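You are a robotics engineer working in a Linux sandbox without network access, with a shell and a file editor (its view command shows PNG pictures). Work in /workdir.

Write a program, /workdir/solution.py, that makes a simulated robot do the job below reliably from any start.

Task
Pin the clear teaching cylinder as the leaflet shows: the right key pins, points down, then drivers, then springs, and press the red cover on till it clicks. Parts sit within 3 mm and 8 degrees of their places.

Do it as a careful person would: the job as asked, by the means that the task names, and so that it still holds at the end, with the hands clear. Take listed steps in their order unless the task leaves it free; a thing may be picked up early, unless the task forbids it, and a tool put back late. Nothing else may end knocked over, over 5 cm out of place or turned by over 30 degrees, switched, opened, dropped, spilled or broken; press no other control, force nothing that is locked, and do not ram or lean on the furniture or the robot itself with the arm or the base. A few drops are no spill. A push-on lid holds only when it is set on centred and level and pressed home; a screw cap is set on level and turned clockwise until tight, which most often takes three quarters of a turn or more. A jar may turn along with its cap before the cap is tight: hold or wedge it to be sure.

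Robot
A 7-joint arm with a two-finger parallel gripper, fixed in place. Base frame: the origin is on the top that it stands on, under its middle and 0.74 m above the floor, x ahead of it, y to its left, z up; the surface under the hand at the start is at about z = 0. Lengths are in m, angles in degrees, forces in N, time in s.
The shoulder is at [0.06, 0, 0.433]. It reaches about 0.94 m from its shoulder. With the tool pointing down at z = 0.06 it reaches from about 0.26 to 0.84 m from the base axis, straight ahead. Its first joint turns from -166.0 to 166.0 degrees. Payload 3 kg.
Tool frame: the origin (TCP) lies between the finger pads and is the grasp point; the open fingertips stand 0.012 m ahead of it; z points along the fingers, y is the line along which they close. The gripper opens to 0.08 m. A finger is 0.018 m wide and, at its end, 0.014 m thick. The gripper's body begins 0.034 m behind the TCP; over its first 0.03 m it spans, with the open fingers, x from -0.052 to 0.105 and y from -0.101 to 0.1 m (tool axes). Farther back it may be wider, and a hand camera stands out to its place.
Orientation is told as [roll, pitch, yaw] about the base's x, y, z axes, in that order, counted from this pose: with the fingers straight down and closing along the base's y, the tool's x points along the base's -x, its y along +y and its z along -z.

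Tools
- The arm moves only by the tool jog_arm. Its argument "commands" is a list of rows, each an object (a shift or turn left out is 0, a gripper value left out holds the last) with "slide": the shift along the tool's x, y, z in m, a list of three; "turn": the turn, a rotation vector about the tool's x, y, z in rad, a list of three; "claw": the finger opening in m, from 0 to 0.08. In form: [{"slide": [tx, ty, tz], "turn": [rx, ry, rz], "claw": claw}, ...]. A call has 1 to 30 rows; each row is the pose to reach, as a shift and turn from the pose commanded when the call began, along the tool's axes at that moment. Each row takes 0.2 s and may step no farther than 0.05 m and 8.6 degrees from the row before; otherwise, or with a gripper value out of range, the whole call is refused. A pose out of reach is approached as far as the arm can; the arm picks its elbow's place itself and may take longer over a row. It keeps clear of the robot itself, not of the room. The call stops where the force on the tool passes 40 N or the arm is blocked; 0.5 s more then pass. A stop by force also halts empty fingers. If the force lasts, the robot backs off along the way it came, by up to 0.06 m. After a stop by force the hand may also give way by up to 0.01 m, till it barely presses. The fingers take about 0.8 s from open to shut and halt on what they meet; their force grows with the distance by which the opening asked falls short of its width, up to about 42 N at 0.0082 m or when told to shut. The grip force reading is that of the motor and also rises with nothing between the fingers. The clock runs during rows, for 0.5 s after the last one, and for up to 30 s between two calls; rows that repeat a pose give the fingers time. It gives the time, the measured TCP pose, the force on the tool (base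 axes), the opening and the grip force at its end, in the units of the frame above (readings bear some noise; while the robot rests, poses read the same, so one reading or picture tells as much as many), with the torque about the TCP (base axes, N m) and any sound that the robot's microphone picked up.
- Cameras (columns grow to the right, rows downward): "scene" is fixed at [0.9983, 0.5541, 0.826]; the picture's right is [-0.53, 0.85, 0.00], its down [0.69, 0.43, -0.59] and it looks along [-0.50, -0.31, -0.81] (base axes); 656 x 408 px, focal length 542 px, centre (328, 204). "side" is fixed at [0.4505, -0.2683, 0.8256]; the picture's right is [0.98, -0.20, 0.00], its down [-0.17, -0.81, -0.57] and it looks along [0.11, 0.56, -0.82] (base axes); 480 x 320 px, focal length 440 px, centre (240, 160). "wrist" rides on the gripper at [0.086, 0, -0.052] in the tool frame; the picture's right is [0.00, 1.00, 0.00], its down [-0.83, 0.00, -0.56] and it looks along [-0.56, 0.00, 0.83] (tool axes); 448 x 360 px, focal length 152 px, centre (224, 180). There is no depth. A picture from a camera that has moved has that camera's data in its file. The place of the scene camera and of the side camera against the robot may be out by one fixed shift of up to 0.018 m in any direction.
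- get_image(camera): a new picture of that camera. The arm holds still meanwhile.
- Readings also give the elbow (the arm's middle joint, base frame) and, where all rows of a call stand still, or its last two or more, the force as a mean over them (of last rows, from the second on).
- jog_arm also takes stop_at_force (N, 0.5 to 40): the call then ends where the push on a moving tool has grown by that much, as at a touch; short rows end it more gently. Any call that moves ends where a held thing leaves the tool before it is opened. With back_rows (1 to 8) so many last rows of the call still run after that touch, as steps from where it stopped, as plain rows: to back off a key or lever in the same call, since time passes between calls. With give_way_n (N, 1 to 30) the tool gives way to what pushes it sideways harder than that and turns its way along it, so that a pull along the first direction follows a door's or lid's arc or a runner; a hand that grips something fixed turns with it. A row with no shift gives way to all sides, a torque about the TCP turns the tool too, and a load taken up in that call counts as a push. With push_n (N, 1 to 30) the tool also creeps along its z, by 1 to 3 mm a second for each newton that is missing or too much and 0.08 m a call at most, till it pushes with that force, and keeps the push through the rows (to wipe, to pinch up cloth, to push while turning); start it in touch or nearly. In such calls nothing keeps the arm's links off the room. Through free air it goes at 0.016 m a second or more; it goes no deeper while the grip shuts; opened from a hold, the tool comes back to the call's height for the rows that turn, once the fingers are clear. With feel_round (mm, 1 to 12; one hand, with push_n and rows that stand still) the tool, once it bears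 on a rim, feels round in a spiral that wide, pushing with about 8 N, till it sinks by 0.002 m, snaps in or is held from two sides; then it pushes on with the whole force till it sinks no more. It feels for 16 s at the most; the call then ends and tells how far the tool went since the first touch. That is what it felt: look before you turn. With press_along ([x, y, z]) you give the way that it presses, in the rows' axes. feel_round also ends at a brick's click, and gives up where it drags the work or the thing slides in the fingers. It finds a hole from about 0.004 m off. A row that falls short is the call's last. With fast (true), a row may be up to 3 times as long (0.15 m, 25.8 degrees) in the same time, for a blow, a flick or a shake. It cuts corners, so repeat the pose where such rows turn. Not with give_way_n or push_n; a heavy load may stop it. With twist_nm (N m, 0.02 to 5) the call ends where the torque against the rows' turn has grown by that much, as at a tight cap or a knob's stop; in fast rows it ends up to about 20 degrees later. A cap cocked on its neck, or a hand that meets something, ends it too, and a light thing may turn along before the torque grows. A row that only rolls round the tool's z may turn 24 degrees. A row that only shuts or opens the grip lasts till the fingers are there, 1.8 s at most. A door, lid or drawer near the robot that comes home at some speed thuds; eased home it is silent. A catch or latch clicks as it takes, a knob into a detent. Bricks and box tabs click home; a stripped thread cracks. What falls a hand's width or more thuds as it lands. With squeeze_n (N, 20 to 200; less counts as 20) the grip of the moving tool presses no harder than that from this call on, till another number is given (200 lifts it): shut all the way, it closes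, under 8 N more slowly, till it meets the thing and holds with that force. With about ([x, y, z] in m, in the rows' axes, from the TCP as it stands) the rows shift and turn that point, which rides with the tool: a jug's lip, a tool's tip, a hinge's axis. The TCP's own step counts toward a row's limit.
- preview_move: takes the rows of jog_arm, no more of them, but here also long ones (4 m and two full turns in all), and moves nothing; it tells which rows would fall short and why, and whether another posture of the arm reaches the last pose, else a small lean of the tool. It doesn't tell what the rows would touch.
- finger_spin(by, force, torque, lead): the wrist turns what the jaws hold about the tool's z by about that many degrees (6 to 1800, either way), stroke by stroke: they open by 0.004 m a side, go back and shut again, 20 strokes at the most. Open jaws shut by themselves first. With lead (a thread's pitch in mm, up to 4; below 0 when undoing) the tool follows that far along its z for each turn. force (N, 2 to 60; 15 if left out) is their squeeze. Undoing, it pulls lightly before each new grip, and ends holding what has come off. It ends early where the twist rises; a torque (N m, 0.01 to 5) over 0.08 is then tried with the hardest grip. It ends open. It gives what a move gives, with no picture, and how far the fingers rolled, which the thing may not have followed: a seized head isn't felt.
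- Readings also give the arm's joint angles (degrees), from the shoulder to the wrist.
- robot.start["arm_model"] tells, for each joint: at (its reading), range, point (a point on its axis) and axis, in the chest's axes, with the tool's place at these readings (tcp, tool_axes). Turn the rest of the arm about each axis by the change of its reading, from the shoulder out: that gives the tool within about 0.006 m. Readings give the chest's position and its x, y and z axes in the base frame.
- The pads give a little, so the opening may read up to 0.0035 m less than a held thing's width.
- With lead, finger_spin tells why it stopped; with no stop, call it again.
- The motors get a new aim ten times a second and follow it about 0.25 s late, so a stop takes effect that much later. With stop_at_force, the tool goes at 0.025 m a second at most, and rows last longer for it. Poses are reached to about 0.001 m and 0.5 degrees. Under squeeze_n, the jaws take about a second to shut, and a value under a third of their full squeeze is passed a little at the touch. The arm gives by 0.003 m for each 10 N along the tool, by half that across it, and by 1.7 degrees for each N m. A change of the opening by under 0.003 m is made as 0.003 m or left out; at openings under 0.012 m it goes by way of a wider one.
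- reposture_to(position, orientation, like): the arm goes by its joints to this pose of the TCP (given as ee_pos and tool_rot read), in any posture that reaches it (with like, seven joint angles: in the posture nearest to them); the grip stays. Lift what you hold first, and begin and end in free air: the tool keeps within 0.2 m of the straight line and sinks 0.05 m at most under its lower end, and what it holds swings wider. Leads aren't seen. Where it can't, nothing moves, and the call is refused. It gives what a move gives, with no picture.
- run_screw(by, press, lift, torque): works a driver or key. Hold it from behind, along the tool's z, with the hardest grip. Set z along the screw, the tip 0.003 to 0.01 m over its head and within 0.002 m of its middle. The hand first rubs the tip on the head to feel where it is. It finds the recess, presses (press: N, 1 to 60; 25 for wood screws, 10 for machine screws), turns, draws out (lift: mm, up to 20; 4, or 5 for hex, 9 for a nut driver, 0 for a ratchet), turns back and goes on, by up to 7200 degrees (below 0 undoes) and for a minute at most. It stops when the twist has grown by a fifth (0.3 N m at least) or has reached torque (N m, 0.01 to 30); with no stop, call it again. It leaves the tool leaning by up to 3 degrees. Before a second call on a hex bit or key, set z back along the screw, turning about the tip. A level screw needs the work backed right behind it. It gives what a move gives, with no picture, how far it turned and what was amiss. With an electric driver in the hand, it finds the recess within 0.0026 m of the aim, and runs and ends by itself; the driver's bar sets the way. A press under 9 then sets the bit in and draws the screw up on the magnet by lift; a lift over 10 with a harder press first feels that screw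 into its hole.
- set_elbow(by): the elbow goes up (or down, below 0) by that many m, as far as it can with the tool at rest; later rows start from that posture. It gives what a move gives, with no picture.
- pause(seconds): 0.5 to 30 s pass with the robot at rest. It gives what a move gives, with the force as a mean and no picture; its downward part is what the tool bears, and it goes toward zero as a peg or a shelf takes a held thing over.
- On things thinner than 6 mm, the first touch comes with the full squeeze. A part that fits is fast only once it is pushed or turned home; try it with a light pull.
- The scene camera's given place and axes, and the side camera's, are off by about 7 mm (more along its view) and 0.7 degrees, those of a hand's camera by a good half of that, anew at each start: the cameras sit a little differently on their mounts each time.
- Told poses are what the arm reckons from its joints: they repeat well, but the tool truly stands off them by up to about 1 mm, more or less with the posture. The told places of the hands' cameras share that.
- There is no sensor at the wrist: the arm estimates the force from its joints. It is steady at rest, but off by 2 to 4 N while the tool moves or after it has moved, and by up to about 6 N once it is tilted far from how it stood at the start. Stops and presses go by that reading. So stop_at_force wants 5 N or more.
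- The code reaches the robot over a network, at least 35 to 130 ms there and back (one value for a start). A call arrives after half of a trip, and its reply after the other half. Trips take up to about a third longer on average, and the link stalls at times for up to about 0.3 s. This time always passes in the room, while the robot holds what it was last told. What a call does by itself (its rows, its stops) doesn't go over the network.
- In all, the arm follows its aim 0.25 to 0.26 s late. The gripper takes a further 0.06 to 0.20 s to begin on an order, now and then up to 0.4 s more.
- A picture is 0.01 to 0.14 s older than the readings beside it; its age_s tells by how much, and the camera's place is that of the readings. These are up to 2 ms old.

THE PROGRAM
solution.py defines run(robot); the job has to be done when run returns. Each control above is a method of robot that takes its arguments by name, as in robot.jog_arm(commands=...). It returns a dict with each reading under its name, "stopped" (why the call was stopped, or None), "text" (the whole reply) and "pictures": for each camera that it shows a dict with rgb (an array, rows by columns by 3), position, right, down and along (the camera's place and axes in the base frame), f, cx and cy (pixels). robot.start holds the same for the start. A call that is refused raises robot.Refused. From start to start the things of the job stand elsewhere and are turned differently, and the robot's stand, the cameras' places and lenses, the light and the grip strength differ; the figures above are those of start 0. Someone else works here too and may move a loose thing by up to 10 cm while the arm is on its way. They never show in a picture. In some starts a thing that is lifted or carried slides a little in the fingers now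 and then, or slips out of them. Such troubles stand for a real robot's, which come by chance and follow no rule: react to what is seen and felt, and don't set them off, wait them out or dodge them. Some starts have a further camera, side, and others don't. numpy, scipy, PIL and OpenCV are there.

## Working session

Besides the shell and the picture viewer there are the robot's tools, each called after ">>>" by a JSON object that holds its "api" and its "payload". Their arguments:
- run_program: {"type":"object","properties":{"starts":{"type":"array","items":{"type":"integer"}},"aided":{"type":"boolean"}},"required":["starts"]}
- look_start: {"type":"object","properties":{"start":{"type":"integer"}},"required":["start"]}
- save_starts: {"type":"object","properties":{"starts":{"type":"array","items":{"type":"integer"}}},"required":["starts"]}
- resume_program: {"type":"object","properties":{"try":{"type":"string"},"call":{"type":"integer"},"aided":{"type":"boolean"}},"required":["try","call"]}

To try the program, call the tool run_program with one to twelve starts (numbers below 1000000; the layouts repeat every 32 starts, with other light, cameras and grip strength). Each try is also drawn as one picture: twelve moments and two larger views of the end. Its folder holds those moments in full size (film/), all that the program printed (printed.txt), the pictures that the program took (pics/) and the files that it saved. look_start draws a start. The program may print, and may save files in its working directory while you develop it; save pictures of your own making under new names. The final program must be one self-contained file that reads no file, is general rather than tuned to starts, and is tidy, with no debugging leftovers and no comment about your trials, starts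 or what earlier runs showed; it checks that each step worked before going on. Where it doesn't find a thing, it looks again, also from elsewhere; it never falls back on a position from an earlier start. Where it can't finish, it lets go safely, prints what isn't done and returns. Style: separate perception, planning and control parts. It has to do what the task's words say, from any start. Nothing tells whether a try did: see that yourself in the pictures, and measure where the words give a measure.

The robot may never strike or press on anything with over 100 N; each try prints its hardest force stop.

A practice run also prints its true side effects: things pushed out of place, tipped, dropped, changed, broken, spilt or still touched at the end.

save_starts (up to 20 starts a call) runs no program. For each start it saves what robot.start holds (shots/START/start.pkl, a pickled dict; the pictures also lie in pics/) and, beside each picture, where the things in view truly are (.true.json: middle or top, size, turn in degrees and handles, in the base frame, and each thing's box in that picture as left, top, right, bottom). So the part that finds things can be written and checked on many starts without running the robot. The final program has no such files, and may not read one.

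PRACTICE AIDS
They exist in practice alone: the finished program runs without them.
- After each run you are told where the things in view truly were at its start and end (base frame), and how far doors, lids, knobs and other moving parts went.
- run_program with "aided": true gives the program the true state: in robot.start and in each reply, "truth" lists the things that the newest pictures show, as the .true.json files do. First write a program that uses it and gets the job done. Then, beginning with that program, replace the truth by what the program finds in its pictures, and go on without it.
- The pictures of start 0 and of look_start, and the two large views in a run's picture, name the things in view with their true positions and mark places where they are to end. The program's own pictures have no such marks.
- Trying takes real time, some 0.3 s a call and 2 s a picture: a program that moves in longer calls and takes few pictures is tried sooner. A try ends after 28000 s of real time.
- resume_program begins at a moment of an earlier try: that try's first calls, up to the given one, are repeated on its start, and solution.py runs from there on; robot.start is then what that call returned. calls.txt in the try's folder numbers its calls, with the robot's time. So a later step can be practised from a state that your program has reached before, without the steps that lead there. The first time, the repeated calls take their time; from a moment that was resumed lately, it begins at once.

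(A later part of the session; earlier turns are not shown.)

```bash
cd /workdir; cat src/m_plan.py src/n_plan.py
```

```text
# =============================================================================
# Planning
# =============================================================================

FINGERS_DOWN = np.diag([-1.0, 1.0, -1.0])
FINGER_REACH, FINGER_HALF_WIDTH, FINGER_THICKNESS = 0.012, 0.009, 0.014
CAMERA_PLACE = np.array([0.086, 0.0, -0.052])
CAMERA_AXES = turn("zy", np.radians([90, -34.2]))
FOREARM = np.array([(0, -0.02, 0.064), (0, 0.03, 0.064), (0, 0.08, 0.064),  # balls: back from the wrist, aside, radius
                    (0.07, 0.08, 0.06), (0.14, 0.06, 0.06), (0.21, 0.02, 0.07), (0.28, 0, 0.07), (0.36, 0, 0.11)])
STAND = (((-0.220, -0.145, 0.066), (0.149, 0.218, 0.103)),  # corners of the slab that the arm is bolted to,
         ((-0.100, -0.100, 0.000), (0.100, 0.100, 0.066)),  # of its foot
         ((-0.200, 0.135, 0.103), (-0.115, 0.218, 0.900)),  # of the post on it
         ((-0.090, -0.080, 0.103), (0.135, 0.080, 0.330)))  # and of the arm's base
TRAVEL_Z = 0.18                            # a held part clears the cylinder with the TCP this high
APPROACH = 0.035                           # from so far above a grasp the camera takes its last look
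HANDY = 0.9                                # a grasp of the cover that costs less is near its middle and upright


@dataclass
class Pose:
    """A pose of the tool.  Pitch above zero raises the camera's side; yaw is not wrapped."""
    p: np.ndarray
    yaw: float
    pitch: float = 0.0
    roll: float = 0.0

    @property
    def axes(self):
        return turn("xyz", [self.roll, self.pitch, self.yaw]) @ FINGERS_DOWN

    def at(self, local):
        return np.asarray(local) @ self.axes.T + self.p

    def local(self, points):
        return (np.asarray(points) - self.p) @ self.axes

    def moved(self, shift):
        return replace(self, p=self.p + shift)

    def at_height(self, z):
        return replace(self, p=np.array([self.p[0], self.p[1], z]))

    def is_like(self, other):
        return np.linalg.norm(self.p - other.p) < 0.02 and np.trace(self.axes.T @ other.axes) > 2.93

    def placing(self, local, point):
        """The pose with these axes that has a point of the tool at a given place."""
        return replace(self, p=point - self.axes @ local)

    def gripping(self, part, gap):
        """A part in the tool's frame, once the fingers have shut on its sides or on its ends."""
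        across = np.array([0.0, 1.0, 0.0]) if gap > 2.6 * RADIUS else np.array([1.0, 0.0, 1.0])
        axis = unit((part.axis @ self.axes + 1e-9) * across)
        return replace(part, centre=self.local(part.centre) * [1, 0, 1], axis=axis)

    def carrying(self, solid):
        """Where a solid that is given in the tool's frame is."""
        return Solid(self.at(solid.centre), self.axes @ solid.axes)

    def relative(self, solid):
        return Solid(self.local(solid.centre), self.axes.T @ solid.axes)

    def towards(self, other, step, angle_step):
        """Evenly spaced poses from here (left out) to another pose."""
        start, end = (np.r_[q.p, q.yaw, q.pitch, q.roll] for q in (self, other))
        way = end - start
        count = int(max(np.linalg.norm(way[:3]) / step, np.linalg.norm(way[3:]) / angle_step)) + 1
        return [Pose(x[:3], *x[3:]) for x in start + way * np.arange(1, count + 1)[:, None] / count]


class Kinematics:
    """The arm's joints, from the model that the robot gives."""

    def __init__(self, start):
        model, chest = start["arm_model"], np.array(start["chest axes"]).T
        origin = np.array(start["chest position"])
        self.zero, self.limits = np.radians(model["at"]), np.radians(model["range"])
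        self.points = np.array(model["point"]) @ chest.T + origin
        self.axes = unit(np.array(model["axis"]) @ chest.T)
        self.tcp, self.tool = chest @ model["tcp"] + origin, chest @ np.array(model["tool_axes"]).T

    def bearing(self, point):
        """The direction of a point, seen from the first joint."""
        return np.arctan2(point[1] - self.points[0, 1], point[0] - self.points[0, 0])

    def unwound(self, pose):
        """The same pose, with its yaw counted so that the last joint lies within its range."""
        middle = self.bearing(pose.p) - self.limits[6].mean()
        return replace(pose, yaw=middle + wrap(pose.yaw - middle))

    def forward(self, joints):
        turns = Rotation.from_rotvec(self.axes * (joints - self.zero)[:, None]).as_matrix()
        rotation, shift, points, axes = np.eye(3), np.zeros(3), [], []
        for point, axis, step in zip(self.points, self.axes, turns):
            points.append(rotation @ point + shift)
            axes.append(rotation @ axis)
            shift, rotation = shift + rotation @ (point - step @ point), rotation @ step
        return rotation @ self.tcp + shift, rotation @ self.tool, np.array(points), np.array(axes)

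    def too_far(self, pose):
        """Whether the wrist can't get to a pose even with the arm stretched."""
        shoulder, elbow, wrist = self.points[[1, 3, 5]]
        near, far = (wrist - self.tcp) @ self.tool, pose.local(shoulder)
        needed = np.hypot(np.hypot(*far[:2]) - np.hypot(*near[:2]), far[2] - near[2])
        return needed > np.linalg.norm(elbow - shoulder) + np.linalg.norm(wrist - elbow)

    def solve(self, pose, spare=0.1, start=None):
        """Joint angles for a pose, with some turn to spare in the last; None if there are none.

        They are those of the plain posture, elbow up; or, from a start, those that a straight move ends with.
        """
        if self.too_far(pose):
            return None
        bearing, goal = self.bearing(pose.p), pose.axes
        joints = np.array([bearing, 0.7, 0.0, 2.0, 0.0, 0.5, bearing - pose.yaw]) if start is None else start
        shares = np.array([1, 1, 0.4 if start is None else 1, 1, 1, 1, 1])
        low, high = self.limits[:, 0] + 0.05, self.limits[:, 1] - 0.05
        low[3], low[6], high[6] = np.radians(36), low[6] + spare, high[6] - spare
        for _ in range(40):
            joints = np.clip(joints, low, high)
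            tcp, tool, points, axes = self.forward(joints)
            error = np.r_[pose.p - tcp, 0.3 * Rotation.from_matrix(goal @ tool.T).as_rotvec()]
            if np.linalg.norm(error) < 3e-4:
                return joints
            jacobian = np.r_[np.cross(axes, tcp - points).T, 0.3 * axes.T] * shares
            step = jacobian.T @ np.linalg.solve(jacobian @ jacobian.T + 1e-4 * np.eye(6), error)
            joints = joints + step * shares * min(1.0, 0.4 / np.abs(step).max())
        return None

    def links(self, joints):
        """Balls (centres, radii) that hold the wrist and the forearm."""
        _, _, points, axes = self.forward(joints)
        return points[4] + FOREARM[:, :2] @ [-axes[4], axes[5]], FOREARM[:, 2]


def box_surface(low, high, spacing):
    """Points on the faces of a box."""
    counts = np.ceil((np.array(high) - low) / spacing).astype(int) + 1
    cells = np.indices(counts).reshape(3, -1).T
    cells = cells[((cells == 0) | (cells == counts - 1)).any(1)]
    return low + cells / (counts - 1) * (np.array(high) - low)


HAND_BODY = np.concatenate([box_surface(*box) for box in (
    ((-0.020, -0.102, -0.050), (0.020, 0.102, -0.034), 0.010),  # palm
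    ((-0.032, -0.104, -0.125), (0.032, 0.104, -0.050), 0.018),
    ((-0.053, -0.017, -0.083), (-0.025, 0.017, -0.045), 0.010),  # block on its back
    ((0.070, -0.015, -0.084), (0.106, 0.015, -0.047), 0.010),   # camera
    ((0.030, -0.010, -0.095), (0.070, 0.010, -0.065), 0.015),
    ((-0.075, -0.075, -0.150), (0.050, 0.050, -0.105), 0.025),  # wrist
    ((-0.050, -0.050, -0.270), (0.050, 0.050, -0.150), 0.025))])
FINGER = np.concatenate([
    box_surface((-FINGER_HALF_WIDTH, 0, -0.009), (FINGER_HALF_WIDTH, FINGER_THICKNESS, FINGER_REACH), 0.004),
    box_surface((-0.010, 0.010, -0.019), (0.010, 0.021, -0.009), 0.006),
    box_surface((-0.011, 0.012, -0.034), (0.011, 0.027, -0.019), 0.008)])


def finger_points(gap):
    finger = FINGER + [0, gap / 2, 0]
    return np.r_[finger, finger * [1, -1, 1]]


class Obstacles:
    """Boxes, and round bars along a box's x axis, that the arm has to keep off."""

    def __init__(self):
        self.centres, self.axes, self.halves = np.zeros((0, 3)), np.zeros((0, 3, 3)), np.zeros((0, 3))
        self.is_round = np.zeros(0, bool)

    def add(self, centre, axes, size, is_round=False):
        self.centres, self.axes = np.r_[self.centres, [centre]], np.r_[self.axes, [axes]]
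        self.halves, self.is_round = np.r_[self.halves, [np.array(size) / 2]], np.r_[self.is_round, is_round]

    def add_bar(self, centre, axes, length, radius):
        self.add(centre, axes, [length, 2 * radius, 2 * radius], is_round=True)

    def add_block(self, place, size, height):
        self.add(place.at([0, 0, height / 2]), place.axes, [size[0], size[1], height])

    def distances(self, points, which=slice(None)):
        """For each point, how far off the nearest obstacle is (below zero inside one)."""
        local, bars = np.abs((points - self.centres[which, None]) @ self.axes[which]), self.is_round[which]
        local[bars, :, 1], local[bars, :, 2] = np.hypot(local[bars, :, 1], local[bars, :, 2]), 0.0
        local -= self.halves[which, None]
        distance = np.linalg.norm(np.maximum(local, 0), axis=2) + np.minimum(local.max(2), 0)
        return distance.min(0, initial=1.0)

    def clearance(self, points, enough=0.025):
        """The least distance of the points from the obstacles, if it is under `enough`."""
        low, high = points.min(0), points.max(0)
        extents = (np.abs(self.axes) @ self.halves[..., None])[..., 0]
        near = (np.abs(self.centres - (low + high) / 2) < extents + (high - low) / 2 + enough).all(1)
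        return min(self.distances(points, near).min(), enough)


def obstacles_on(bench, without=None):
    """All that the arm may meet, but for the one thing that it goes for."""
    boxes, cylinder = Obstacles(), bench.cylinder
    boxes.add([0.5, 0, -0.1], np.eye(3), [4, 4, 0.2])
    for low, high in np.array(STAND):
        boxes.add((low + high) / 2, np.eye(3), high - low)
    boxes.add_block(cylinder, OUTLINE + 0.002, TOP_Z)
    boxes.add_bar(cylinder.at(BARREL_CENTRE), cylinder.axes, BARREL_LENGTH, BARREL_RADIUS)
    boxes.add_bar(cylinder.at(BOW_CENTRE), turn("z", cylinder.yaw + np.pi / 2), 0.010, BOW_RADIUS + 0.001)
    for place, size in bench.boards:
        boxes.add_block(place, size, BOARD_Z)
    back = cylinder.local(leaflet_corners(bench.leaflet))[:, 1].max() + 0.03 if bench.leaflet else 0.38
    boxes.add(cylinder.at([0, back + 0.5, 0]), cylinder.axes, [4, 1, 4])  # the wall behind the leaflet
    if bench.leaflet:
        axes = bench.leaflet.axes @ turn("x", -LEAFLET_LEAN)
        middle = leaflet_corners(bench.leaflet).mean(0) + 0.06 * axes[:, 1]
        boxes.add(middle, axes, [LEAFLET_SIZE[0] + 0.01, 0.124, LEAFLET_SIZE[1] + 0.01])
    if bench.cover and bench.cover is not without:
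        boxes.add(bench.cover.centre, bench.cover.axes, COVER_SIZE + [0.002, 0.002, 0])
    for part in bench.parts:
        if part is not without:
            boxes.add_bar(part.centre, part.axes[:, ::-1], part.length, RADIUS)
    return boxes


def tips_below(pitch):
    """How far the fingers' lowest corner lies under the TCP."""
    return FINGER_REACH * np.cos(pitch) + FINGER_HALF_WIDTH * abs(np.sin(pitch))


def lowest_corner(pose):
    return np.array([-np.sign(pose.pitch) * FINGER_HALF_WIDTH, 0.0, FINGER_REACH])


@dataclass
class Option:
    """A pose to work in, with the fingers' opening on the way there."""
    pose: Pose
    gap: float
    cost: float
    part: Part = None
    is_pinch: bool = False  # good for moving the part, not for putting it in

    def following(self, part):
        """The same grasp for the part as it is seen now, a little off the place planned for."""
        before, after = (np.arctan2(p.axis[1], p.axis[0]) for p in (self.part, part))
        swing = wrap(after - before, np.pi) if part.lies else 0.0
        place = part.centre + turn("z", swing) @ (self.pose.p - self.part.centre)
        return replace(self, pose=replace(self.pose, p=place, yaw=self.pose.yaw + swing), part=part)


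class Planner:
    """Chooses poses and ways that the arm can reach without touching anything."""

    def __init__(self, kinematics, bench, without=None):
        self.kinematics, self.bench = kinematics, bench
        self.obstacles = obstacles_on(bench, without)

    def body_room(self, pose):
        return self.obstacles.clearance(pose.at(HAND_BODY))

    def finger_room(self, pose, gap):
        return self.obstacles.clearance(pose.at(finger_points(gap)))

    def has_room(self, joints):
        """Whether there is such a posture, with the forearm clear."""
        if joints is None:
            return False
        centres, radii = self.kinematics.links(joints)
        return bool((self.obstacles.distances(centres) > radii).all())

    def reaches(self, pose, spare=0.1):
        return self.has_room(self.kinematics.solve(pose, spare))

    def twist(self, pose):
        """How far the arm twists on its way down to a pose; endless if it can't get there."""
        top = pose.at_height(max(TRAVEL_Z, pose.p[2]))
        plain = joints = self.kinematics.solve(top)
        for below in top.towards(pose, 0.02, 1.0):
            joints = self.kinematics.solve(below, start=joints) if self.has_room(joints) else None
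        return np.linalg.norm((joints - plain)[::2]) if self.has_room(joints) else np.inf

    def is_free(self, pose):
        return self.body_room(pose) > 0.015 and self.finger_room(pose, 0.08) > 0.02 and self.reaches(pose)

    def in_sight(self, pose, part):
        """Whether nothing stands between the camera and a part, just before it is taken."""
        camera = pose.moved(APPROACH * UP).at(CAMERA_PLACE)
        ray = part.centre + np.linspace(0.15, 1, 12)[:, None] * (camera - part.centre)
        return self.obstacles.distances(ray).min() > 0.006

    def viewpoint(self, point, yaw, height):
        """A free pose with the camera straight above a point, near a yaw and a height; or None."""
        choices = sorted(itertools.product((0, 0.03, 0.06, 0.10), np.radians(np.arange(-150, 181, 30))),
                         key=lambda choice: 15 * choice[0] + abs(choice[1]))
        poses = (self.kinematics.unwound(Pose(UP, yaw + swing).placing(CAMERA_PLACE, point).at_height(height + rise))
                 for rise, swing in choices)
        return next((pose for pose in poses if self.is_free(pose)), None)

    def drawbacks(self, option):
        """What adds to an option's cost, in turn: failed attempts, tight room, a hidden part, a twisted arm."""
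        pose = option.pose
        failures = sum(map(pose.is_like, self.bench.failed_poses))
        yield 3.0 * failures if failures < 2 else np.inf
        way_up = pose.towards(pose.at_height(max(TRAVEL_Z, pose.p[2])), 0.03, 1.0)
        fingers = self.finger_room(pose, option.gap)
        yield 3 * max(0.0, 1 - fingers / 0.0028) ** 2 if fingers > 0.0008 else np.inf
        body = self.body_room(pose)
        if body > 0.002:
            body = min(body, *map(self.body_room, way_up))
        yield 4 * max(0.0, 1 - body / 0.018) ** 2 if body > 0.002 else np.inf
        yield 0.0 if all(self.finger_room(above, option.gap) > 0.0008 for above in way_up) else np.inf
        yield 0.0 if option.part is None or self.in_sight(pose, option.part) else 2.0
        twist = self.twist(pose)
        yield 4 * max(0.0, twist - 0.25) ** 2 if twist < 0.8 else np.inf

    def cheapest(self, options, count=1):
        """The best of the options that are in reach from above."""
        rated = []
        for option in sorted(options, key=lambda o: o.cost):
            limit = rated[-1].cost if len(rated) == count else np.inf
            if option.cost >= limit:
                break
            for cost in itertools.accumulate(self.drawbacks(option), initial=option.cost):
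                if cost >= limit:
                    break
            else:
                rated = sorted(rated + [replace(option, cost=cost)], key=lambda o: o.cost)[:count]
        return rated

    def option(self, pose, gap, cost, part=None):
        """A pose as an option, dearer where the last joint is far from the middle of its range."""
        pose = self.kinematics.unwound(pose)
        wound = (self.kinematics.bearing(pose.p) - pose.yaw + 0.5) / np.pi
        return Option(pose, gap, cost + 0.2 * wound ** 2, part)

    def best(self, options):
        return next(iter(self.cheapest(options)), None)

    def standing_grasps(self, part):
        """Ways to take an upright part by its upper end."""
        lowest = max(part.head[2] - 0.014, part.foot[2] + 0.0095)
        options = []
        for yaw, pitch, gap, rise in itertools.product(
                np.radians(np.arange(0, 360, 7.5)), np.radians([0, -7, 7, -15, 15, -25, 25, 35, 45, 52]),
                (0.028, 0.021), (0.0, 0.004)):
            pose = Pose(part.centre, yaw, pitch).placing([0, 0, 0.004], part.centre)
            options.append(self.option(pose.at_height(lowest + rise + tips_below(pitch)), gap,
                                       2.5 * abs(pitch) + 100 * (0.028 - gap) + 100 * rise, part))
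        return options

    def lying_grasps(self, part):
        """Ways to take a lying part at a slant, so that a quarter turn of the hand stands it up."""
        ends = [part] if part.kind in KEY_PINS else [part, part.reversed()]
        options = []
        for end, pitch, gap, stick_out in itertools.product(
                ends, np.radians([45, 37, 30, 22, -15, -22, -28]), (0.028, 0.021), (0.007, 0.005)):
            toward_head = np.arctan2(end.axis[1], end.axis[0])
            upright = pitch - np.sign(pitch) * np.pi / 2
            stick_out += (end.length - LENGTH["driver"]) / 2
            point = end.foot + (tips_below(upright) + stick_out) * end.axis
            height = part.centre[2] - RADIUS + 0.002 + tips_below(pitch)
            pose = Pose(point, toward_head + (0.0 if pitch > 0 else np.pi), pitch).at_height(height)
            options.append(self.option(pose, gap, abs(upright) + 100 * (0.028 - gap) - 50 * stick_out, end))
        return options

    def grasp(self, part, index):
        """The best way to take a part from which it can go into a chamber; None if there is none."""
        options = self.cheapest(self.standing_grasps(part), 3) if part.stands else self.cheapest(self.lying_grasps(part), 12)
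        for option in options:
            mouth = self.over_chamber(index, option.pose.gripping(option.part, 2 * RADIUS), option.pose)
            if mouth and self.route(option.pose, mouth):
                return option
        return None

    def pinch(self, part):
        """The best way to get hold of a part at all, from any side; None if there is none."""
        options, top = [], part.centre[2] + part.half_height
        point = part.centre + (part.length / 2 - RADIUS) * part.axis[2] * part.axis
        for yaw, pitch in itertools.product(np.radians(np.arange(0, 360, 7.5)),
                                            np.radians([0, -8, 8, -16, 16, -24, 24, -33, 33, 39, 43, 47, 52])):
            pose = Pose(UP, np.arctan2(part.axis[1], part.axis[0]) + yaw, pitch)
            pose = pose.placing([-FINGER_HALF_WIDTH * np.sin(2 * pitch), 0, FINGER_REACH], point)
            skew = np.arcsin(min(abs(part.axis @ pose.axes[:, 1]), 1.0))  # it turns square as the fingers shut
            width = 2 * RADIUS * np.cos(skew) + part.length * np.sin(skew)
            for offset, play, depth in itertools.product((0, -0.005, 0.005), (0.016, 0.010, 0.005), (0.012, 0.010, 0.008)):
                cost = abs(pitch) + 2 * np.sin(2 * skew) + 40 * width + 150 * abs(offset) - 100 * play - 400 * depth
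                shifted = pose.moved(offset * heading(pose.yaw)).at_height(top - depth + tips_below(pitch))
                options.append(self.option(shifted, width + play, cost, part))
        best = self.best(options)
        return best and replace(best, is_pinch=True)

    def lay_down(self, held, near):
        """The pose that lays a held part down in the open, and the part as it will lie; or None."""
        pitch = min(np.radians(np.arange(-30, 51, 5)),
                    key=lambda pitch: abs(Pose(UP, 0.0, pitch).axes[2] @ held.axis) + 0.3 * abs(pitch))
        points = np.r_[held.solid.at(held.corners()), finger_points(0.05)]
        spots = self.bench.cylinder.at(grid(np.arange(-0.3, 0.31, 0.03), np.arange(-0.18, 0.07, 0.03), [0.04]))
        room = np.min([self.obstacles.distances(spots + side) for side in 0.035 * CIRCLE[::3]], 0)
        spots = spots[np.argsort(0.02 * np.linalg.norm(spots - near.p, axis=1) - room)]
        cost, plan = np.inf, None
        for spot, swing in itertools.product(spots[:20], np.radians([0, -45, 45, -90, 90, -135, 135, 180])):
            pose = self.kinematics.unwound(Pose(UP, near.yaw + swing, pitch).placing(held.centre, spot))
            pose = pose.moved((0.0005 - pose.at(points)[:, 2].min()) * UP)
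            if self.body_room(pose) > 0.003 and self.reaches(pose) and self.route(near, pose):
                axis = unit(pose.axes @ held.axis * [1, 1, 0])
                part = replace(held, centre=np.r_[spot[:2], RADIUS], axis=axis, is_doubtful=False)
                grasp = self.grasp(part, 2)
                if (grasp.cost if grasp else 99) < cost:
                    cost, plan = grasp.cost if grasp else 99, (pose, part)
                if cost < 0.8:
                    break
        return plan

    def cover_grasp(self, cover):
        """How to take the cover by its long sides; None if there is no way."""
        options = []
        for side, along, pitch, gap in itertools.product(
                (0, np.pi), (0, -0.012, 0.012, -0.035, 0.035), np.radians([0, -10, 10, -20, 20, 30]), (0.048, 0.040)):
            point = cover.at([along, 0, 0])
            pose = Pose(UP, cover.flat.yaw + side, pitch).placing([0, 0, 0.008], point)
            cost = 40 * abs(along) + 2 * abs(pitch) + 3 * pitch ** 2 + 40 * (0.048 - gap)
            options.append(self.option(pose.at_height(point[2] - 0.004 + tips_below(pitch)), gap, cost))
        return self.best(options)

    def cover_touches(self, cover):
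        """Poses with a corner of the shut fingers on the cover's top."""
        outward, options = self.kinematics.bearing(cover.centre), []
        middle = cover.at([0, 0, COVER_SIZE[2] / 2]) - 0.008 * heading(outward)
        for swing, along, lean, way in itertools.product(
                np.radians([0, -25, 25, -50, 50]), (0, -0.02, 0.02), np.radians([10, 16, 20, 24, 28, 35]), (-1, 1)):
            pose = Pose(UP, outward + swing + np.pi * (way > 0), way * lean)
            options.append(self.option(pose.placing(lowest_corner(pose), middle + along * cover.axes[:, 0]),
                                       0.0, 30 * abs(along) + abs(swing) + lean))
        return [option.pose for option in self.cheapest(options, 6)]

    def cover_drag(self, cover, grasp):
        """The first and the last pose of a stroke after which the cover has a better grasp; or None."""
        if grasp and grasp.cost < HANDY:
            return None
        to_beat = grasp.cost - 0.3 if grasp else np.inf
        outward, touches = self.kinematics.bearing(cover.centre), self.cover_touches(cover)
        top = cover.at(box_surface([-1, -1, 0] * COVER_SIZE / 2, COVER_SIZE / 2, 0.006))
        stroke = None
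        for length, swing in itertools.product((0.045, 0.07, 0.025), np.radians([0, -30, 30, -60, 60, -90, 90])):
            shift = -length * heading(outward + swing)
            if any(self.obstacles.clearance(top + share * shift) < 0.005 for share in (0.4, 0.8, 1.2)):
                continue
            for touch, share in itertools.product(touches, (0.1, 0.5, 1.0)):
                corner = lowest_corner(touch)
                end = replace(touch, pitch=share * touch.pitch).placing(corner, touch.at(corner) + shift)
                if all(self.body_room(pose) > 0.004 and self.reaches(pose) for pose in touch.towards(end, 0.025, 1.0)):
                    after = self.cover_grasp(cover.moved(0.8 * shift))
                    cost = after.cost if after else 20 - length * np.cos(swing)
                    if cost < to_beat:
                        to_beat, stroke = cost, (touch, end)
                    break
            if to_beat < HANDY and stroke:
                break
        return stroke

    def over_top(self, held, near):
        """The pose that has the held cover (in the tool's frame) seated on the cylinder; or None."""
        cylinder, poses = self.bench.cylinder, []
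        for side in (0, np.pi):
            roll, pitch, yaw = Rotation.from_matrix(
                turn("z", cylinder.yaw + side) @ held.axes.T @ FINGERS_DOWN).as_euler("xyz")
            pose = Pose(UP, yaw, pitch, roll).placing(held.centre, cylinder.at([0, 0, COVER_SEAT_Z]))
            poses.append(self.kinematics.unwound(pose))
        return min(filter(self.reaches, poses), key=lambda pose: abs(pose.yaw - near.yaw), default=None)

    def fingertips_at(self, point):
        """The upright pose with the fingertips at a point, closing across the row of chambers."""
        poses = (Pose(point + FINGER_REACH * UP, self.bench.cylinder.yaw + side) for side in (0, np.pi))
        return min((self.option(pose, 0.0, 0.0) for pose in poses), key=lambda option: option.cost).pose

    def over_chamber(self, index, held, near):
        """The pose that stands a held part (in the tool's frame) upright on a chamber's mouth."""
        cylinder, options = self.bench.cylinder, []
        pitch = np.arctan2(held.axis[0], -held.axis[2])
        for side, swing in itertools.product((-1, 1), np.radians([0, -20, 20, -40, 40, -60, 60])):
            pose = Pose(UP, cylinder.yaw + side * np.pi / 2 + swing, pitch)
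            option = self.option(pose.placing(held.foot, cylinder.at(chamber(index))), 0.024, abs(swing))
            options.append(replace(option, cost=option.cost + 0.1 * abs(option.pose.yaw - near.yaw)))
        best = self.best(options)
        return best and best.pose

    def route(self, start, goal, load=finger_points(0.03)):
        """Poses to pass in free air, from above one pose to above another; None if no way is found."""
        start, goal = (pose.at_height(max(TRAVEL_Z, pose.p[2])) for pose in (start, goal))
        halfway = Pose((start.p + goal.p) / 2, (start.yaw + goal.yaw) / 2, (start.pitch + goal.pitch) / 2)
        detours = [[], [halfway.moved(0.05 * heading(self.kinematics.bearing(halfway.p)))]]
        for height in (0.23, 0.30):
            up, down = start.at_height(max(height, start.p[2])), goal.at_height(max(height, goal.p[2]))
            central = replace(halfway, p=self.bench.cylinder.at([0, -0.04, height]))
            detours += [[up, down], [central], [replace(start, p=central.p), replace(goal, p=central.p)]]
        for detour in detours:
            stops = [start] + detour + [goal]
            way = [pose for a, b in zip(stops, stops[1:]) for pose in a.towards(b, 0.03, np.radians(15))]
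            if all(self.obstacles.clearance(pose.at(np.r_[HAND_BODY, load])) > 0.008 and self.reaches(pose, -0.1)
                   for pose in way[:-1]):
                return stops
        return None
```

```bash
cd /workdir; cat src/e_cover.py src/b_view.py; cat body.py body_r.py devlog.py devtrace.py
```

```text
# ---- The cover ----------------------------------------------------------------

# By about how much the cover may be off a guess: along its axes, then about them.
ON_TABLE = np.array([0.010, 0.010, 0.001, 0.01, 0.01, 0.10])
IN_HAND = np.array([0.004, 0.0003, 0.002, 0.005, 0.03, 0.005])
ANYHOW = np.array([0.010, 0.010, 0.005, 0.15, 0.05, 0.10])


def redness(rgb, full):
    """From 0 for the picture's usual colour to 1 where red stands out by the share `full`."""
    share = (rgb[..., 0] - rgb[..., 1]) / (rgb[..., 0] + rgb[..., 1] + 10)
    return np.clip((share - np.median(share[rgb[..., 0] > 0])) / full, 0, 1)


def search_cover(views, centre, half, height):
    """Roughly, the cover in a patch, if its middle is at about that height; None if it isn't there."""
    chart = Chart(centre, half, 0.003)
    red = redness(mosaic(views, chart, height + COVER_SIZE[2] / 2)[0], 0.25)
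    score, place = find_boards(chart, red, COVER_SIZE[:2], 1)[0]
    return Solid(place.at(height * UP), place.axes) if score > 0.3 else None


def fit_cover(views, guess, leeway):
    """The cover near a guess; None if it isn't there."""
    coarse = [100 * redness(view.rgb, 0.14) for view in views]
    fine = [view.rgb[..., 0] - view.rgb[..., 1:].mean(2) for view in views]
    stages = (coarse, 14, 4.0), (coarse, 6, 1.5), (fine, 2, 0.6), (fine, 1.5, 0.3)
    cover, misses = fit_outline(views, stages, guess, COVER_CORNERS, leeway)
    return cover if (misses < 0.8).mean() > 0.7 else None


def refit_cover(view, guess):
    """The cover where it has been put down or has fallen."""
    is_on_table = guess.centre[2] < COVER_SIZE[2] / 2 + 0.002
    return (is_on_table and fit_cover([view], guess, ON_TABLE)) or fit_cover([view], guess, ANYHOW)


# =============================================================================
# Perception
# =============================================================================

def read_pixels(image, pixels):
    """An image's values at fractional pixels; zero outside it."""
    pixels = np.atleast_2d(np.clip(pixels, -10, 1e4)).astype(np.float32)
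    rows = pixels.reshape(-1, *pixels.shape[-2:])
    values = cv2.remap(image, rows[..., 0], rows[..., 1], cv2.INTER_LINEAR)
    return values.reshape(pixels.shape[:-1] + image.shape[2:])


class View:
    """A picture with its camera.  `mount` corrects the told place and axes."""

    def __init__(self, picture, mount=None, hidden=None):
        self.rgb = np.ascontiguousarray(picture["rgb"], dtype=np.float32)
        u, _, vt = np.linalg.svd(np.array([picture[k] for k in ("right", "down", "along")]).T)
        self.told = np.array(picture["position"], float), u @ vt
        self.f = picture["f"]
        self.centre = np.array([picture["cx"], picture["cy"]]) - 0.5
        self.free = np.ones(self.rgb.shape[:2], np.float32)
        if hidden is not None:
            self.free[hidden] = 0.0
        self.set_mount(np.zeros(6) if mount is None else mount)

    def set_mount(self, mount):
        origin, axes = self.told
        self.origin = origin + axes @ mount[:3]
        self.axes = axes @ Rotation.from_rotvec(mount[3:]).as_matrix()

    def project(self, points):
        local = (np.asarray(points) - self.origin) @ self.axes
        return local[..., :2] / np.maximum(local[..., 2:], 1e-4) * self.f + self.centre

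    def rays(self, pixels):
        xy = (np.asarray(pixels, float) - self.centre) / self.f
        return np.concatenate([xy, np.ones_like(xy[..., :1])], -1) @ self.axes.T

    def on_level(self, pixels, z):
        rays = self.rays(pixels)
        return self.origin + rays * (z - self.origin[2]) / np.minimum(rays[..., 2:], -1e-3)

    def scale(self, point):
        """Pixels for each metre at a point."""
        return self.f / max((point - self.origin) @ self.axes[:, 2], 1e-3)

    def sample(self, image, points):
        """The values of a picture-sized array where the points appear; zero outside."""
        return read_pixels(image, self.project(points))

    def sees(self, points):
        return self.sample(self.free, points) > 0.99

    def hide(self, points):
        """Mask the part of the picture that a convex thing with these corners takes up."""
        depths = (points - self.origin) @ self.axes[:, 2] - 0.01
        cuts = [a + (b - a) * da / (da - db)
                for (a, da), (b, db) in itertools.combinations(zip(points, depths), 2) if da * db < 0]
        corners = np.array(list(points[depths > 0]) + cuts)
        if len(corners) > 2:
            cv2.fillConvexPoly(self.free, cv2.convexHull(np.round(self.project(corners)).astype(np.int32)), 0.0)

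    @property
    def white(self):
        return self.rgb.min(2)

    @property
    def grey(self):
        return self.rgb.mean(2)

    @property
    def brass(self):
        return self.rgb @ np.array([0.7, 0.3, -1.0], np.float32)

    @cached_property
    def tint(self):
        """Colour as a plane vector: its direction is the hue, its length the saturation."""
        tint = self.rgb @ np.float32([[1, 0], [-0.5, 0.866], [-0.5, -0.866]])
        grey = self.grey
        levels, sample = grey[self.free > 0][::5], tint[self.free > 0][::5]
        bands = np.array_split(np.argsort(levels), 6)[:5]
        for channel in (0, 1):  # most things are grey: take off the cast that they have at each brightness
            tint[..., channel] -= np.interp(grey, [np.median(levels[band]) for band in bands],
                                            [np.median(sample[band, channel]) for band in bands])
        return tint / (self.rgb.max(2, keepdims=True) + 10)

    @cached_property
    def wire(self):
        """High where thin dark and bright lines lie close together, as in a spring."""
        tone, disc = np.log(self.grey + 10), cv2.getStructuringElement(cv2.MORPH_ELLIPSE, (5, 5))
        lines = cv2.morphologyEx(tone, cv2.MORPH_CLOSE, disc) - cv2.morphologyEx(tone, cv2.MORPH_OPEN, disc)
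        grain = np.median(lines[self.free > 0])
        return np.tanh(np.maximum(blur(lines, 0.6) - grain, 0) / (0.06 + 2.5 * grain))

    def evidence(self, kind):
        """From 0 to 1, how much each pixel looks like a part of that kind."""
        if kind == "spring":
            return self.wire
        along, across = np.moveaxis(self.tint @ turn("z", np.radians(HUE[kind]))[:2, :2], 2, 0)
        return np.tanh(np.maximum(along - 0.7 * np.abs(across), 0) / 0.3).astype(np.float32)


def blur(image, sigma):
    return cv2.GaussianBlur(image, (0, 0), sigma)


class Chart:
    """A square patch of a level plane, on which pictures are laid out as seen from above."""

    def __init__(self, centre, half, cell):
        self.cell = cell
        self.corner = np.asarray(centre[:2]) - half
        steps = np.arange(int(2 * half / cell) + 1) * cell
        self.x, self.y = np.meshgrid(self.corner[0] + steps, self.corner[1] + steps)

    def points(self, z):
        return np.stack([self.x, self.y, np.full_like(self.x, z)], -1)

    def lay_out(self, view, image, z):
        return view.sample(image, self.points(z))

    def read(self, chart, points):
        cells = (points[:, :2] - self.corner) / self.cell
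        return ndimage.map_coordinates(chart, cells.T[::-1], order=1)

    def mean_over(self, chart, local, yaw):
        """At each cell, the chart's mean over a pattern of points turned by yaw."""
        cells = np.round((local @ turn("z", yaw).T)[:, :2] / self.cell).astype(int)
        reach = np.abs(cells).max()
        kernel = np.zeros((2 * reach + 1, 2 * reach + 1), np.float32)
        np.add.at(kernel, (cells[:, 1] + reach, cells[:, 0] + reach), 1.0 / len(cells))
        return cv2.filter2D(chart, -1, kernel, borderType=cv2.BORDER_CONSTANT)

    def best_places(self, score_at, yaws, count, apart):
        """The best (score, place) pairs, no two of them nearer than `apart`."""
        best = np.full(self.x.shape, -np.inf, np.float32)
        best_yaw = np.zeros_like(best)
        for yaw in yaws:
            score = score_at(yaw)
            best_yaw[score > best] = yaw
            best = np.maximum(best, score)
        places = []
        for _ in range(count):
            i = np.unravel_index(best.argmax(), best.shape)
            places.append((float(best[i]), Flat(self.x[i], self.y[i], float(best_yaw[i]))))
            best[np.hypot(self.x - self.x[i], self.y - self.y[i]) < apart] = -np.inf
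        return places


def rectangle_rim(size, spacing, corner=0.002):
    """Points along a rectangle's sides, and the outward normals there."""
    points, normals = [], []
    for axis, sign in itertools.product((0, 1), (-1, 1)):
        reach = size[1 - axis] / 2 - corner
        for along in np.linspace(-reach, reach, max(3, int(2 * reach / spacing))):
            point, normal = np.zeros(3), np.zeros(3)
            point[axis], point[1 - axis], normal[axis] = sign * size[axis] / 2, along, sign
            points.append(point)
            normals.append(normal)
    return np.array(points), np.array(normals)


def ridge_offsets(profiles, step, width, reach):
    """Offset and strength of the brightest line that crosses each profile."""
    sigma = width / step
    return peak_offsets(-ndimage.gaussian_filter1d(profiles, sigma, axis=1, order=2) * sigma ** 2,
                        step, reach)


def peak_offsets(response, step, reach):
    """Offset from the middle and height of each row's peak; no height if it has none."""
    middle, span = response.shape[1] // 2, int(round(reach / step))
    index = response[:, middle - span:middle + span + 1].argmax(1) + middle - span
    before, peak, after = (response[np.arange(len(index)), index + k] for k in (-1, 0, 1))
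    fine = np.clip(0.5 * (before - after) / np.minimum(before - 2 * peak + after, -1e-6), -1, 1)
    return (index - middle + fine) * step, np.where((peak >= before) & (peak >= after), peak, 0.0)


@dataclass
class Marks:
    """Pixels at which the lines of a model were found, with the lines' normals."""
    local: np.ndarray
    pixels: np.ndarray
    normals: np.ndarray

    @staticmethod
    def found(view, local, points, normals, tangents, offsets, good):
        along = view.project(points + 1e-4 * tangents) - view.project(points)
        across = unit(np.stack([along[:, 1], -along[:, 0]], 1) + 1e-12)
        pixels = view.project(points + offsets[:, None] * normals)
        return Marks(local[good], pixels[good], across[good])

    def misses(self, view, points):
        return ((view.project(points) - self.pixels) * self.normals).sum(1)


def robust_fit(residuals, start, scale=0.3):
    return least_squares(residuals, start, loss="cauchy", f_scale=scale, x_scale=1e-3, max_nfev=60).x


def outline(view, solid, corners, spacing):
    """Points of a convex thing (its own frame) on its outline in a view, and the normals there."""
    pixels = view.project(solid.at(corners))
    hull = cv2.convexHull(pixels.astype(np.float32), returnPoints=False)[:, 0]
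    sides = pixels[np.roll(hull, -1)] - pixels[hull]
    ends = np.r_[0, np.cumsum(np.linalg.norm(sides, axis=1))]
    along = np.interp(np.linspace(0, ends[-1], int(np.clip(ends[-1] / spacing, 24, 300)), endpoint=False),
                      ends, np.arange(len(ends)))
    side, share = along.astype(int), (along % 1)[:, None]
    return (corners[hull[side]] * (1 - share) + corners[np.roll(hull, -1)[side]] * share,
            unit(sides[side, ::-1] * [1, -1] + 1e-12))


def mark_outline(view, image, solid, corners, reach):
    """Find where an image falls off across a thing's outline; also how many points were in sight."""
    step = 0.25
    local, normals = outline(view, solid, corners, 2.0)
    pixels = view.project(solid.at(local))
    lines = pixels[:, None] + np.arange(-reach - 2, reach + 2.1, step)[None, :, None] * normals[:, None]
    falls = -ndimage.gaussian_filter1d(read_pixels(image, lines), 0.7 / step, axis=1, order=1) / step
    offsets, strength = peak_offsets(falls, step, reach)
    seen = (read_pixels(view.free, lines) > 0.99).all(1)
    good = seen & (strength > 4.0)
    return Marks(local[good], (pixels + offsets[:, None] * normals)[good], normals[good]), seen.sum()


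def fit_outline(views, stages, guess, corners, leeway):
    """A convex thing near a guess, and by how many pixels each point of its outline is missed.

    The guess may be off by about `leeway` along and about its axes.  Each stage gives the
    views' images, how far from the outline to search in them, and the size of a fair miss.
    """
    def misses(x):
        solid = guess.changed(x * leeway)
        return np.concatenate([m.misses(view, solid.at(m.local)) for view, (m, _) in zip(views, found)])

    x = np.zeros(6)
    for images, reach, scale in stages:
        found = [mark_outline(view, image, guess.changed(x * leeway), corners, reach)
                 for view, image in zip(views, images)]
        if sum(len(marks.local) for marks, _ in found) < 20:
            return guess, np.array([np.inf])
        for _ in range(3):
            weights = 1 / np.hypot(1, misses(x) / scale)
            x = least_squares(lambda x: np.r_[weights * misses(x), x], x).x
    unmarked = sum(seen - len(marks.local) for marks, seen in found)
    return guess.changed(x * leeway), np.r_[np.abs(misses(x)), [np.inf] * unmarked]


def hand_view(picture, pose, gap, mount):
    """A view from the hand camera, placed by the tool's pose, with the palm and the fingers masked."""
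    def seated(origin, axes):
        return dict(picture, position=origin, right=axes[:, 0], down=axes[:, 1], along=axes[:, 2])

    bare = View(seated(CAMERA_PLACE, CAMERA_AXES), mount)
    hidden = np.zeros(bare.free.shape, np.uint8)
    hidden[int(bare.project([0.022, 0.0, -0.032])[1]):] = 1
    for side in (-1, 1):
        for part in (FINGER[:, 2] > -0.0091, FINGER[:, 2] < -0.0089):
            corners = bare.project((FINGER[part] + [0, gap / 2, 0]) * [1, side, 1])
            cv2.fillConvexPoly(hidden, cv2.convexHull(np.round(corners).astype(np.int32)), 1)
    margin = 5 if mount.any() else 15
    return View(seated(pose.at(CAMERA_PLACE), pose.axes @ CAMERA_AXES), mount,
                cv2.dilate(hidden, np.ones((margin, margin), np.uint8)) > 0)


main=run
def run(robot): dev_run(robot,main)
def main(robot):
    job=Job(robot);arm=job.arm;K=arm.kinematics
    def show(t): print(t,arm.reading['time'],arm.reading['ee_pos'],arm.reading['tool_rot'],arm.reading['joint angles'],arm.gap,arm.reading.get('stopped'))
    def fix(n):
        q1=K.solve(arm.pose,0.0);q0=np.radians(arm.reading['joint angles'])
        for t in np.arange(1,n+1)/n:
            q=q0+t*(q1-q0);tcp,tool=K.forward(q)[:2]
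            rot=Rotation.from_matrix(tool@FINGERS_DOWN).as_euler('xyz',degrees=True)
            print('like',np.degrees(q).round(1).tolist(),tcp.round(3),rot.round(1))
            try: arm.reading=robot.reposture_to(position=tcp.tolist(),orientation=rot.tolist(),like=np.degrees(q).tolist());show('rep')
            except robot.Refused as e: print('refused',e)
    show('start');fix(5)
def run(robot): main(robot)


# ---- dev only ----
import pickle,re
LOG=[]
class Spy:
    def __init__(s,r):
        s._r=r; s.start=r.start; s.Refused=r.Refused; s.last=r.start; s.truth=r.start.get('truth'); s.tag=''; s.n=0
        s.f=open('spy.txt','w'); s.hard=''
    def __getattr__(s,n):
        f=getattr(s._r,n)
        def call(**kw):
            s.n+=1
            r=f(**kw)
            if r.get('truth') is not None: s.truth=r['truth']
            if n=='get_image':
                p=dict(r['pictures'][kw['camera']]); p.update(cam=kw['camera'],truth=r.get('truth'),tag=s.tag,call=s.n,**{k:s.last.get(k) for k in('ee_pos','tool_rot','finger_gap','time','joint angles')})
                LOG.append(p); print(s.n,'img',len(LOG)-1,s.tag,file=s.f,flush=True)
            elif 'ee_pos' in r:
                s.last=r
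                x=[l for l in r['text'].split('\n') if not re.match('time|ee_pos|tool_rot|force|ft_t|finger_gap|gripper_f|joint|elbow|chest|mean f|hardest|stops so',l)]
                h=' '.join(l for l in r['text'].split('\n') if re.match('hardest|stops so',l))
                if h!=s.hard: x.append('HARD '+h); s.hard=h
                print(s.n,n[:3],s.tag,r['time'],r['ee_pos'],r['tool_rot'],r['force'],r['finger_gap'],r['joint angles'],{k:v for k,v in kw.items() if k not in('commands','press_along')} or '',*[l[:90] for l in x],file=s.f,flush=True)
            return r
        return call
def save_log(extra=None):
    for p in LOG:
        if not isinstance(p['rgb'],bytes): p['rgb']=cv2.imencode('.png',p['rgb'])[1].tobytes()
    pickle.dump((LOG,extra),open('log.pkl','wb'))


import functools,traceback
OUT=open('out.txt','w');EX={}
def fmt(x):
    if isinstance(x,Part): return '%s%s(%s %.2f)'%(x.kind,'' if x.stands else '_%.0f'%np.degrees(np.arctan2(x.axis[1],x.axis[0]))+('' if x.lies else '^%.0f'%np.degrees(np.arcsin(x.axis[2])))+'?'*int(x.is_doubtful),' '.join('%.1f'%v for v in x.centre*1e3),x.score)
    if isinstance(x,Option): return ('pinch' if x.is_pinch else 'opt')+'[%s %s g%.0f]'%(fmt(x.part),fmt(x.pose),x.gap*1e3)
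    if isinstance(x,Pose): return 'P(%s|%.0f %.0f %.0f)'%(' '.join('%.1f'%v for v in x.p*1e3),*np.degrees([x.yaw,x.pitch,x.roll]))
    if isinstance(x,Flat): return 'F(%.1f %.1f %.1f)'%(x.x*1e3,x.y*1e3,np.degrees(x.yaw))
    if isinstance(x,Solid): return 'S(%s|%s)'%(' '.join('%.1f'%v for v in x.centre*1e3),' '.join('%.1f'%v for v in Rotation.from_matrix(x.axes).as_euler('xyz',degrees=True)))
    if isinstance(x,(list,tuple)): return '['+' '.join(map(fmt,x))+']' if len(x)<4 and not any(isinstance(y,dict) for y in x) else '[%d]'%len(x)
    if isinstance(x,(View,Bench)): return ''
    if isinstance(x,float): return '%.4f'%x
    return str(x)[:60]
def say(*a): print(*a,file=OUT,flush=True)
DEPTH=[];QUIET=('release',)
def trace(cls,name,spy,quiet=False):
    f=getattr(cls,name)
    @functools.wraps(f)
    def g(self,*a,**k):
        DEPTH.append(name);spy.tag='/'.join(DEPTH);n=spy.n
        try: r=f(self,*a,**k)
        finally: DEPTH.pop();spy.tag='/'.join(DEPTH)
        if not(quiet and (r or name in QUIET or DEPTH[-1:]==['lower'])): say(' '*len(DEPTH)+name,'#%d-%d'%(n,spy.n),*map(fmt,a[:0 if name in('bear_down','see_held_cover') else 9]),'->',fmt(r),*EXTRA.get(name,lambda *_:())(self,spy,a,r))
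        return r
    setattr(cls,name,g)
def near_truth(spy,p):
    T=spy.truth or []
    if not T: return None
    return min(T,key=lambda t:np.linalg.norm(np.array(t['centre'])-p))
def x_app(j,spy,a,r):
    t=r and near_truth(spy,r.part.centre)
    return ('err',((r.part.centre-t['centre'])@r.pose.axes*1e3).round(1),t['name'][:6]) if t else ()
def x_sur(j,spy,a,r):
    b=j.bench;f=lambda p:p and (f(p.flat) if isinstance(p,Solid) else (p.x,p.y,p.yaw))
    EX.update(mount=j.arm.mount,cyl=f(b.cylinder),leaflet=f(b.leaflet),trays=[f(t) for t in b.trays],strips=[f(t) for t in b.strips]);EX.setdefault('cover',f(b.cover))
    return [fmt(b.cylinder),fmt(b.cover),len(b.trays),len(b.strips),*map(fmt,b.parts)]
def x_cyl(j,spy,a,r):
    T=[t for t in spy.truth or [] if t['centre'][2]>.135 and j.arm.gap<.016]
    return [fmt(j.bench.cylinder),*['inhand %s tilt %s'%((j.arm.pose.local(t['centre'])*1e3).round(1),t['tilt']) for t in T]]
def x_arm(arm,spy,a,r): return [fmt(arm.pose),arm.reading['force'],re.sub('stopped in row .*?: |the force on the tool changed.*|; the comm.*','',str(arm.reading['stopped']))[:70]]
def tcover(spy):
    T=[t for t in spy.truth or [] if 'cover' in t['name']]
    return ['true %s yaw %s tilt %s z %s'%(t['centre'],t['yaw'],t['tilt'],t['foot_top_z']) for t in T]
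def x_cov(j,spy,a,r): return [fmt(j.bench.cover)]+tcover(spy)
def x_held(j,spy,a,r):
    s=j.arm.pose.carrying(r);c=j.bench.cylinder
    return ['same'*(r is a[0]),'on cyl',fmt(Solid(c.local(s.centre),c.axes.T@s.axes)),fmt(s)]+tcover(spy)
EXTRA=dict(approach_cover=x_cov,find_cover=x_cov,drag_cover=x_cov,see_held_cover=x_held,centre_on=x_arm,bear_down=x_arm,approach=x_app,survey=x_sur,check_cylinder=x_cyl,feel_round=x_arm,lower=x_arm,move=x_arm)
def setup(robot):
    spy=Spy(robot)
    for n,f in list(vars(Job).items()):
        if callable(f) and n not in('__init__','planner','holds','work','candidates','wanted','is_ready'): trace(Job,n,spy,n in('travel','rise','choose','lift','release','hover'))
    trace(Arm,'bear_down',spy);trace(Arm,'lower',spy,True);trace(Arm,'move',spy,True)
    return spy
def dev_run(robot,main):
    spy=setup(robot)
    try: main(spy)
    except Exception: say(traceback.format_exc());print(traceback.format_exc()[-600:])
    finally: save_log(EX)
```

```bash
cd /workdir; ls -d */ | head -50; ls runs 2>/dev/null | tail -12; D=$(ls -d */025_start49* 025_start49* 2>/dev/null); echo $D; cat $D/spy.txt | cut -c1-400; cat $D/calls.txt | cut -c1-600
```

```text
__pycache__/
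pics/
runs/
shots/
src/
src_024/
start0/
v/
024_start1
024_start11
024_start12
024_start4
025_start32
025_start48
025_start49
025_start50
025_start51
025_start52
025_start53
025_start70
runs/025_start49
1 jog prepare/find_cylinder/move 1.0 [-0.0782, 0.327, 0.3102] [0.0, 0.0, 0.1] [-0.7, -1.8, -2.6] 0.0799 [48.8, -52.3, 68.5, 157.5, 55.8, 63.0, 72.1] 
2 jog prepare/find_cylinder/circle_cylinder/move 7.0 [-0.0319, 0.3458, 0.3086] [0.1, 0.3, 6.8] [-3.2, -1.0, -1.0] 0.0799 [30.0, -78.7, 74.8, 155.0, 71.9, 86.2, 47.3]  out of reach, approached as far as the arm can: row 2 (row 2: the arm would meet the robot
3 jog prepare/find_cylinder/circle_cylinder/move 7.7 [-0.0321, 0.3457, 0.3086] [0.2, 0.2, 6.8] [-3.2, -1.0, -0.9] 0.0799 [30.0, -78.7, 74.8, 155.0, 71.9, 86.1, 47.4]  out of reach, approached as far as the arm can: row 1 (row 1: the arm would meet the robot
4 jog prepare/find_cylinder/move 9.3 [-0.0907, 0.3381, 0.4502] [-0.1, -0.1, 7.2] [0.7, 1.2, -2.2] 0.0799 [32.3, -78.3, 56.1, 141.5, 55.6, 100.4, 56.8] 
5 img 0 prepare/find_cylinder
6 img 1 prepare/find_cylinder
7 jog prepare/find_cylinder/circle_cylinder/move 18.4 [-0.0466, 0.3542, 0.4338] [-0.1, -0.1, 12.8] [-1.0, -1.2, 1.3] 0.0799 [28.9, -74.3, 57.8, 143.8, 54.7, 94.9, 46.1]  out of reach, approached as far as the arm can: row 2 (row 2: the arm would meet the robot
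8 jog prepare/find_cylinder/circle_cylinder/move 19.1 [-0.0466, 0.3541, 0.4338] [-0.1, -0.2, 12.8] [-0.9, -1.3, 1.2] 0.0799 [28.9, -74.4, 57.8, 143.8, 54.7, 94.9, 46.2]  out of reach, approached as far as the arm can: row 1 (row 1: the arm would meet the robot
9 jog prepare/find_cylinder/move 20.3 [-0.1007, 0.3354, 0.4504] [-0.1, -0.2, 12.8] [1.1, 0.0, 0.3] 0.0799 [33.9, -77.8, 56.3, 141.3, 55.4, 100.0, 53.1] 
10 img 2 prepare/find_cylinder
11 img 3 prepare/find_cylinder
12 jog prepare/find_cylinder/circle_cylinder/move 29.4 [-0.0469, 0.3545, 0.431] [0.1, 0.3, 18.8] [-3.3, 0.6, 1.4] 0.0799 [29.4, -73.7, 58.0, 144.2, 54.9, 94.2, 40.4]  out of reach, approached as far as the arm can: row 2 (row 2: the arm would meet the robot
13 jog prepare/find_cylinder/circle_cylinder/move 30.2 [-0.0471, 0.3544, 0.431] [0.1, 0.1, 18.8] [-3.2, 0.6, 1.3] 0.0799 [29.4, -73.8, 58.0, 144.2, 54.9, 94.1, 40.5]  out of reach, approached as far as the arm can: row 1 (row 1: the arm would meet the robot
14 jog prepare/find_cylinder/move 31.4 [-0.1016, 0.3346, 0.4505] [0.1, 0.1, 18.8] [-0.2, 0.8, 0.0] 0.0799 [35.0, -76.7, 56.2, 141.6, 55.1, 99.0, 47.8] 
15 img 4 prepare/find_cylinder
16 img 5 prepare/find_cylinder
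17 jog stand_clear/let_go/rise/move 32.5 [-0.1009, 0.3348, 0.4504] [0.1, 0.1, 18.7] [-0.4, 0.3, 0.0] 0.0799 [34.9, -76.7, 56.1, 141.6, 55.0, 99.0, 47.7] 
18 jog stand_clear/move 33.5 [-0.1009, 0.3348, 0.4504] [0.1, 0.1, 18.8] [-0.4, 0.5, 0.0] 0.0799 [34.9, -76.7, 56.1, 141.6, 55.0, 99.0, 47.7] 
1 1.0 s jog_arm
2 7.0 s jog_arm
3 7.7 s jog_arm
4 9.3 s jog_arm
5 9.4 s get_image
6 9.5 s get_image
7 18.4 s jog_arm
8 19.1 s jog_arm
9 20.3 s jog_arm
10 20.4 s get_image
11 20.5 s get_image
12 29.4 s jog_arm
13 30.2 s jog_arm
14 31.4 s jog_arm
15 31.4 s get_image
16 31.5 s get_image
17 32.5 s jog_arm
18 33.5 s jog_arm
```

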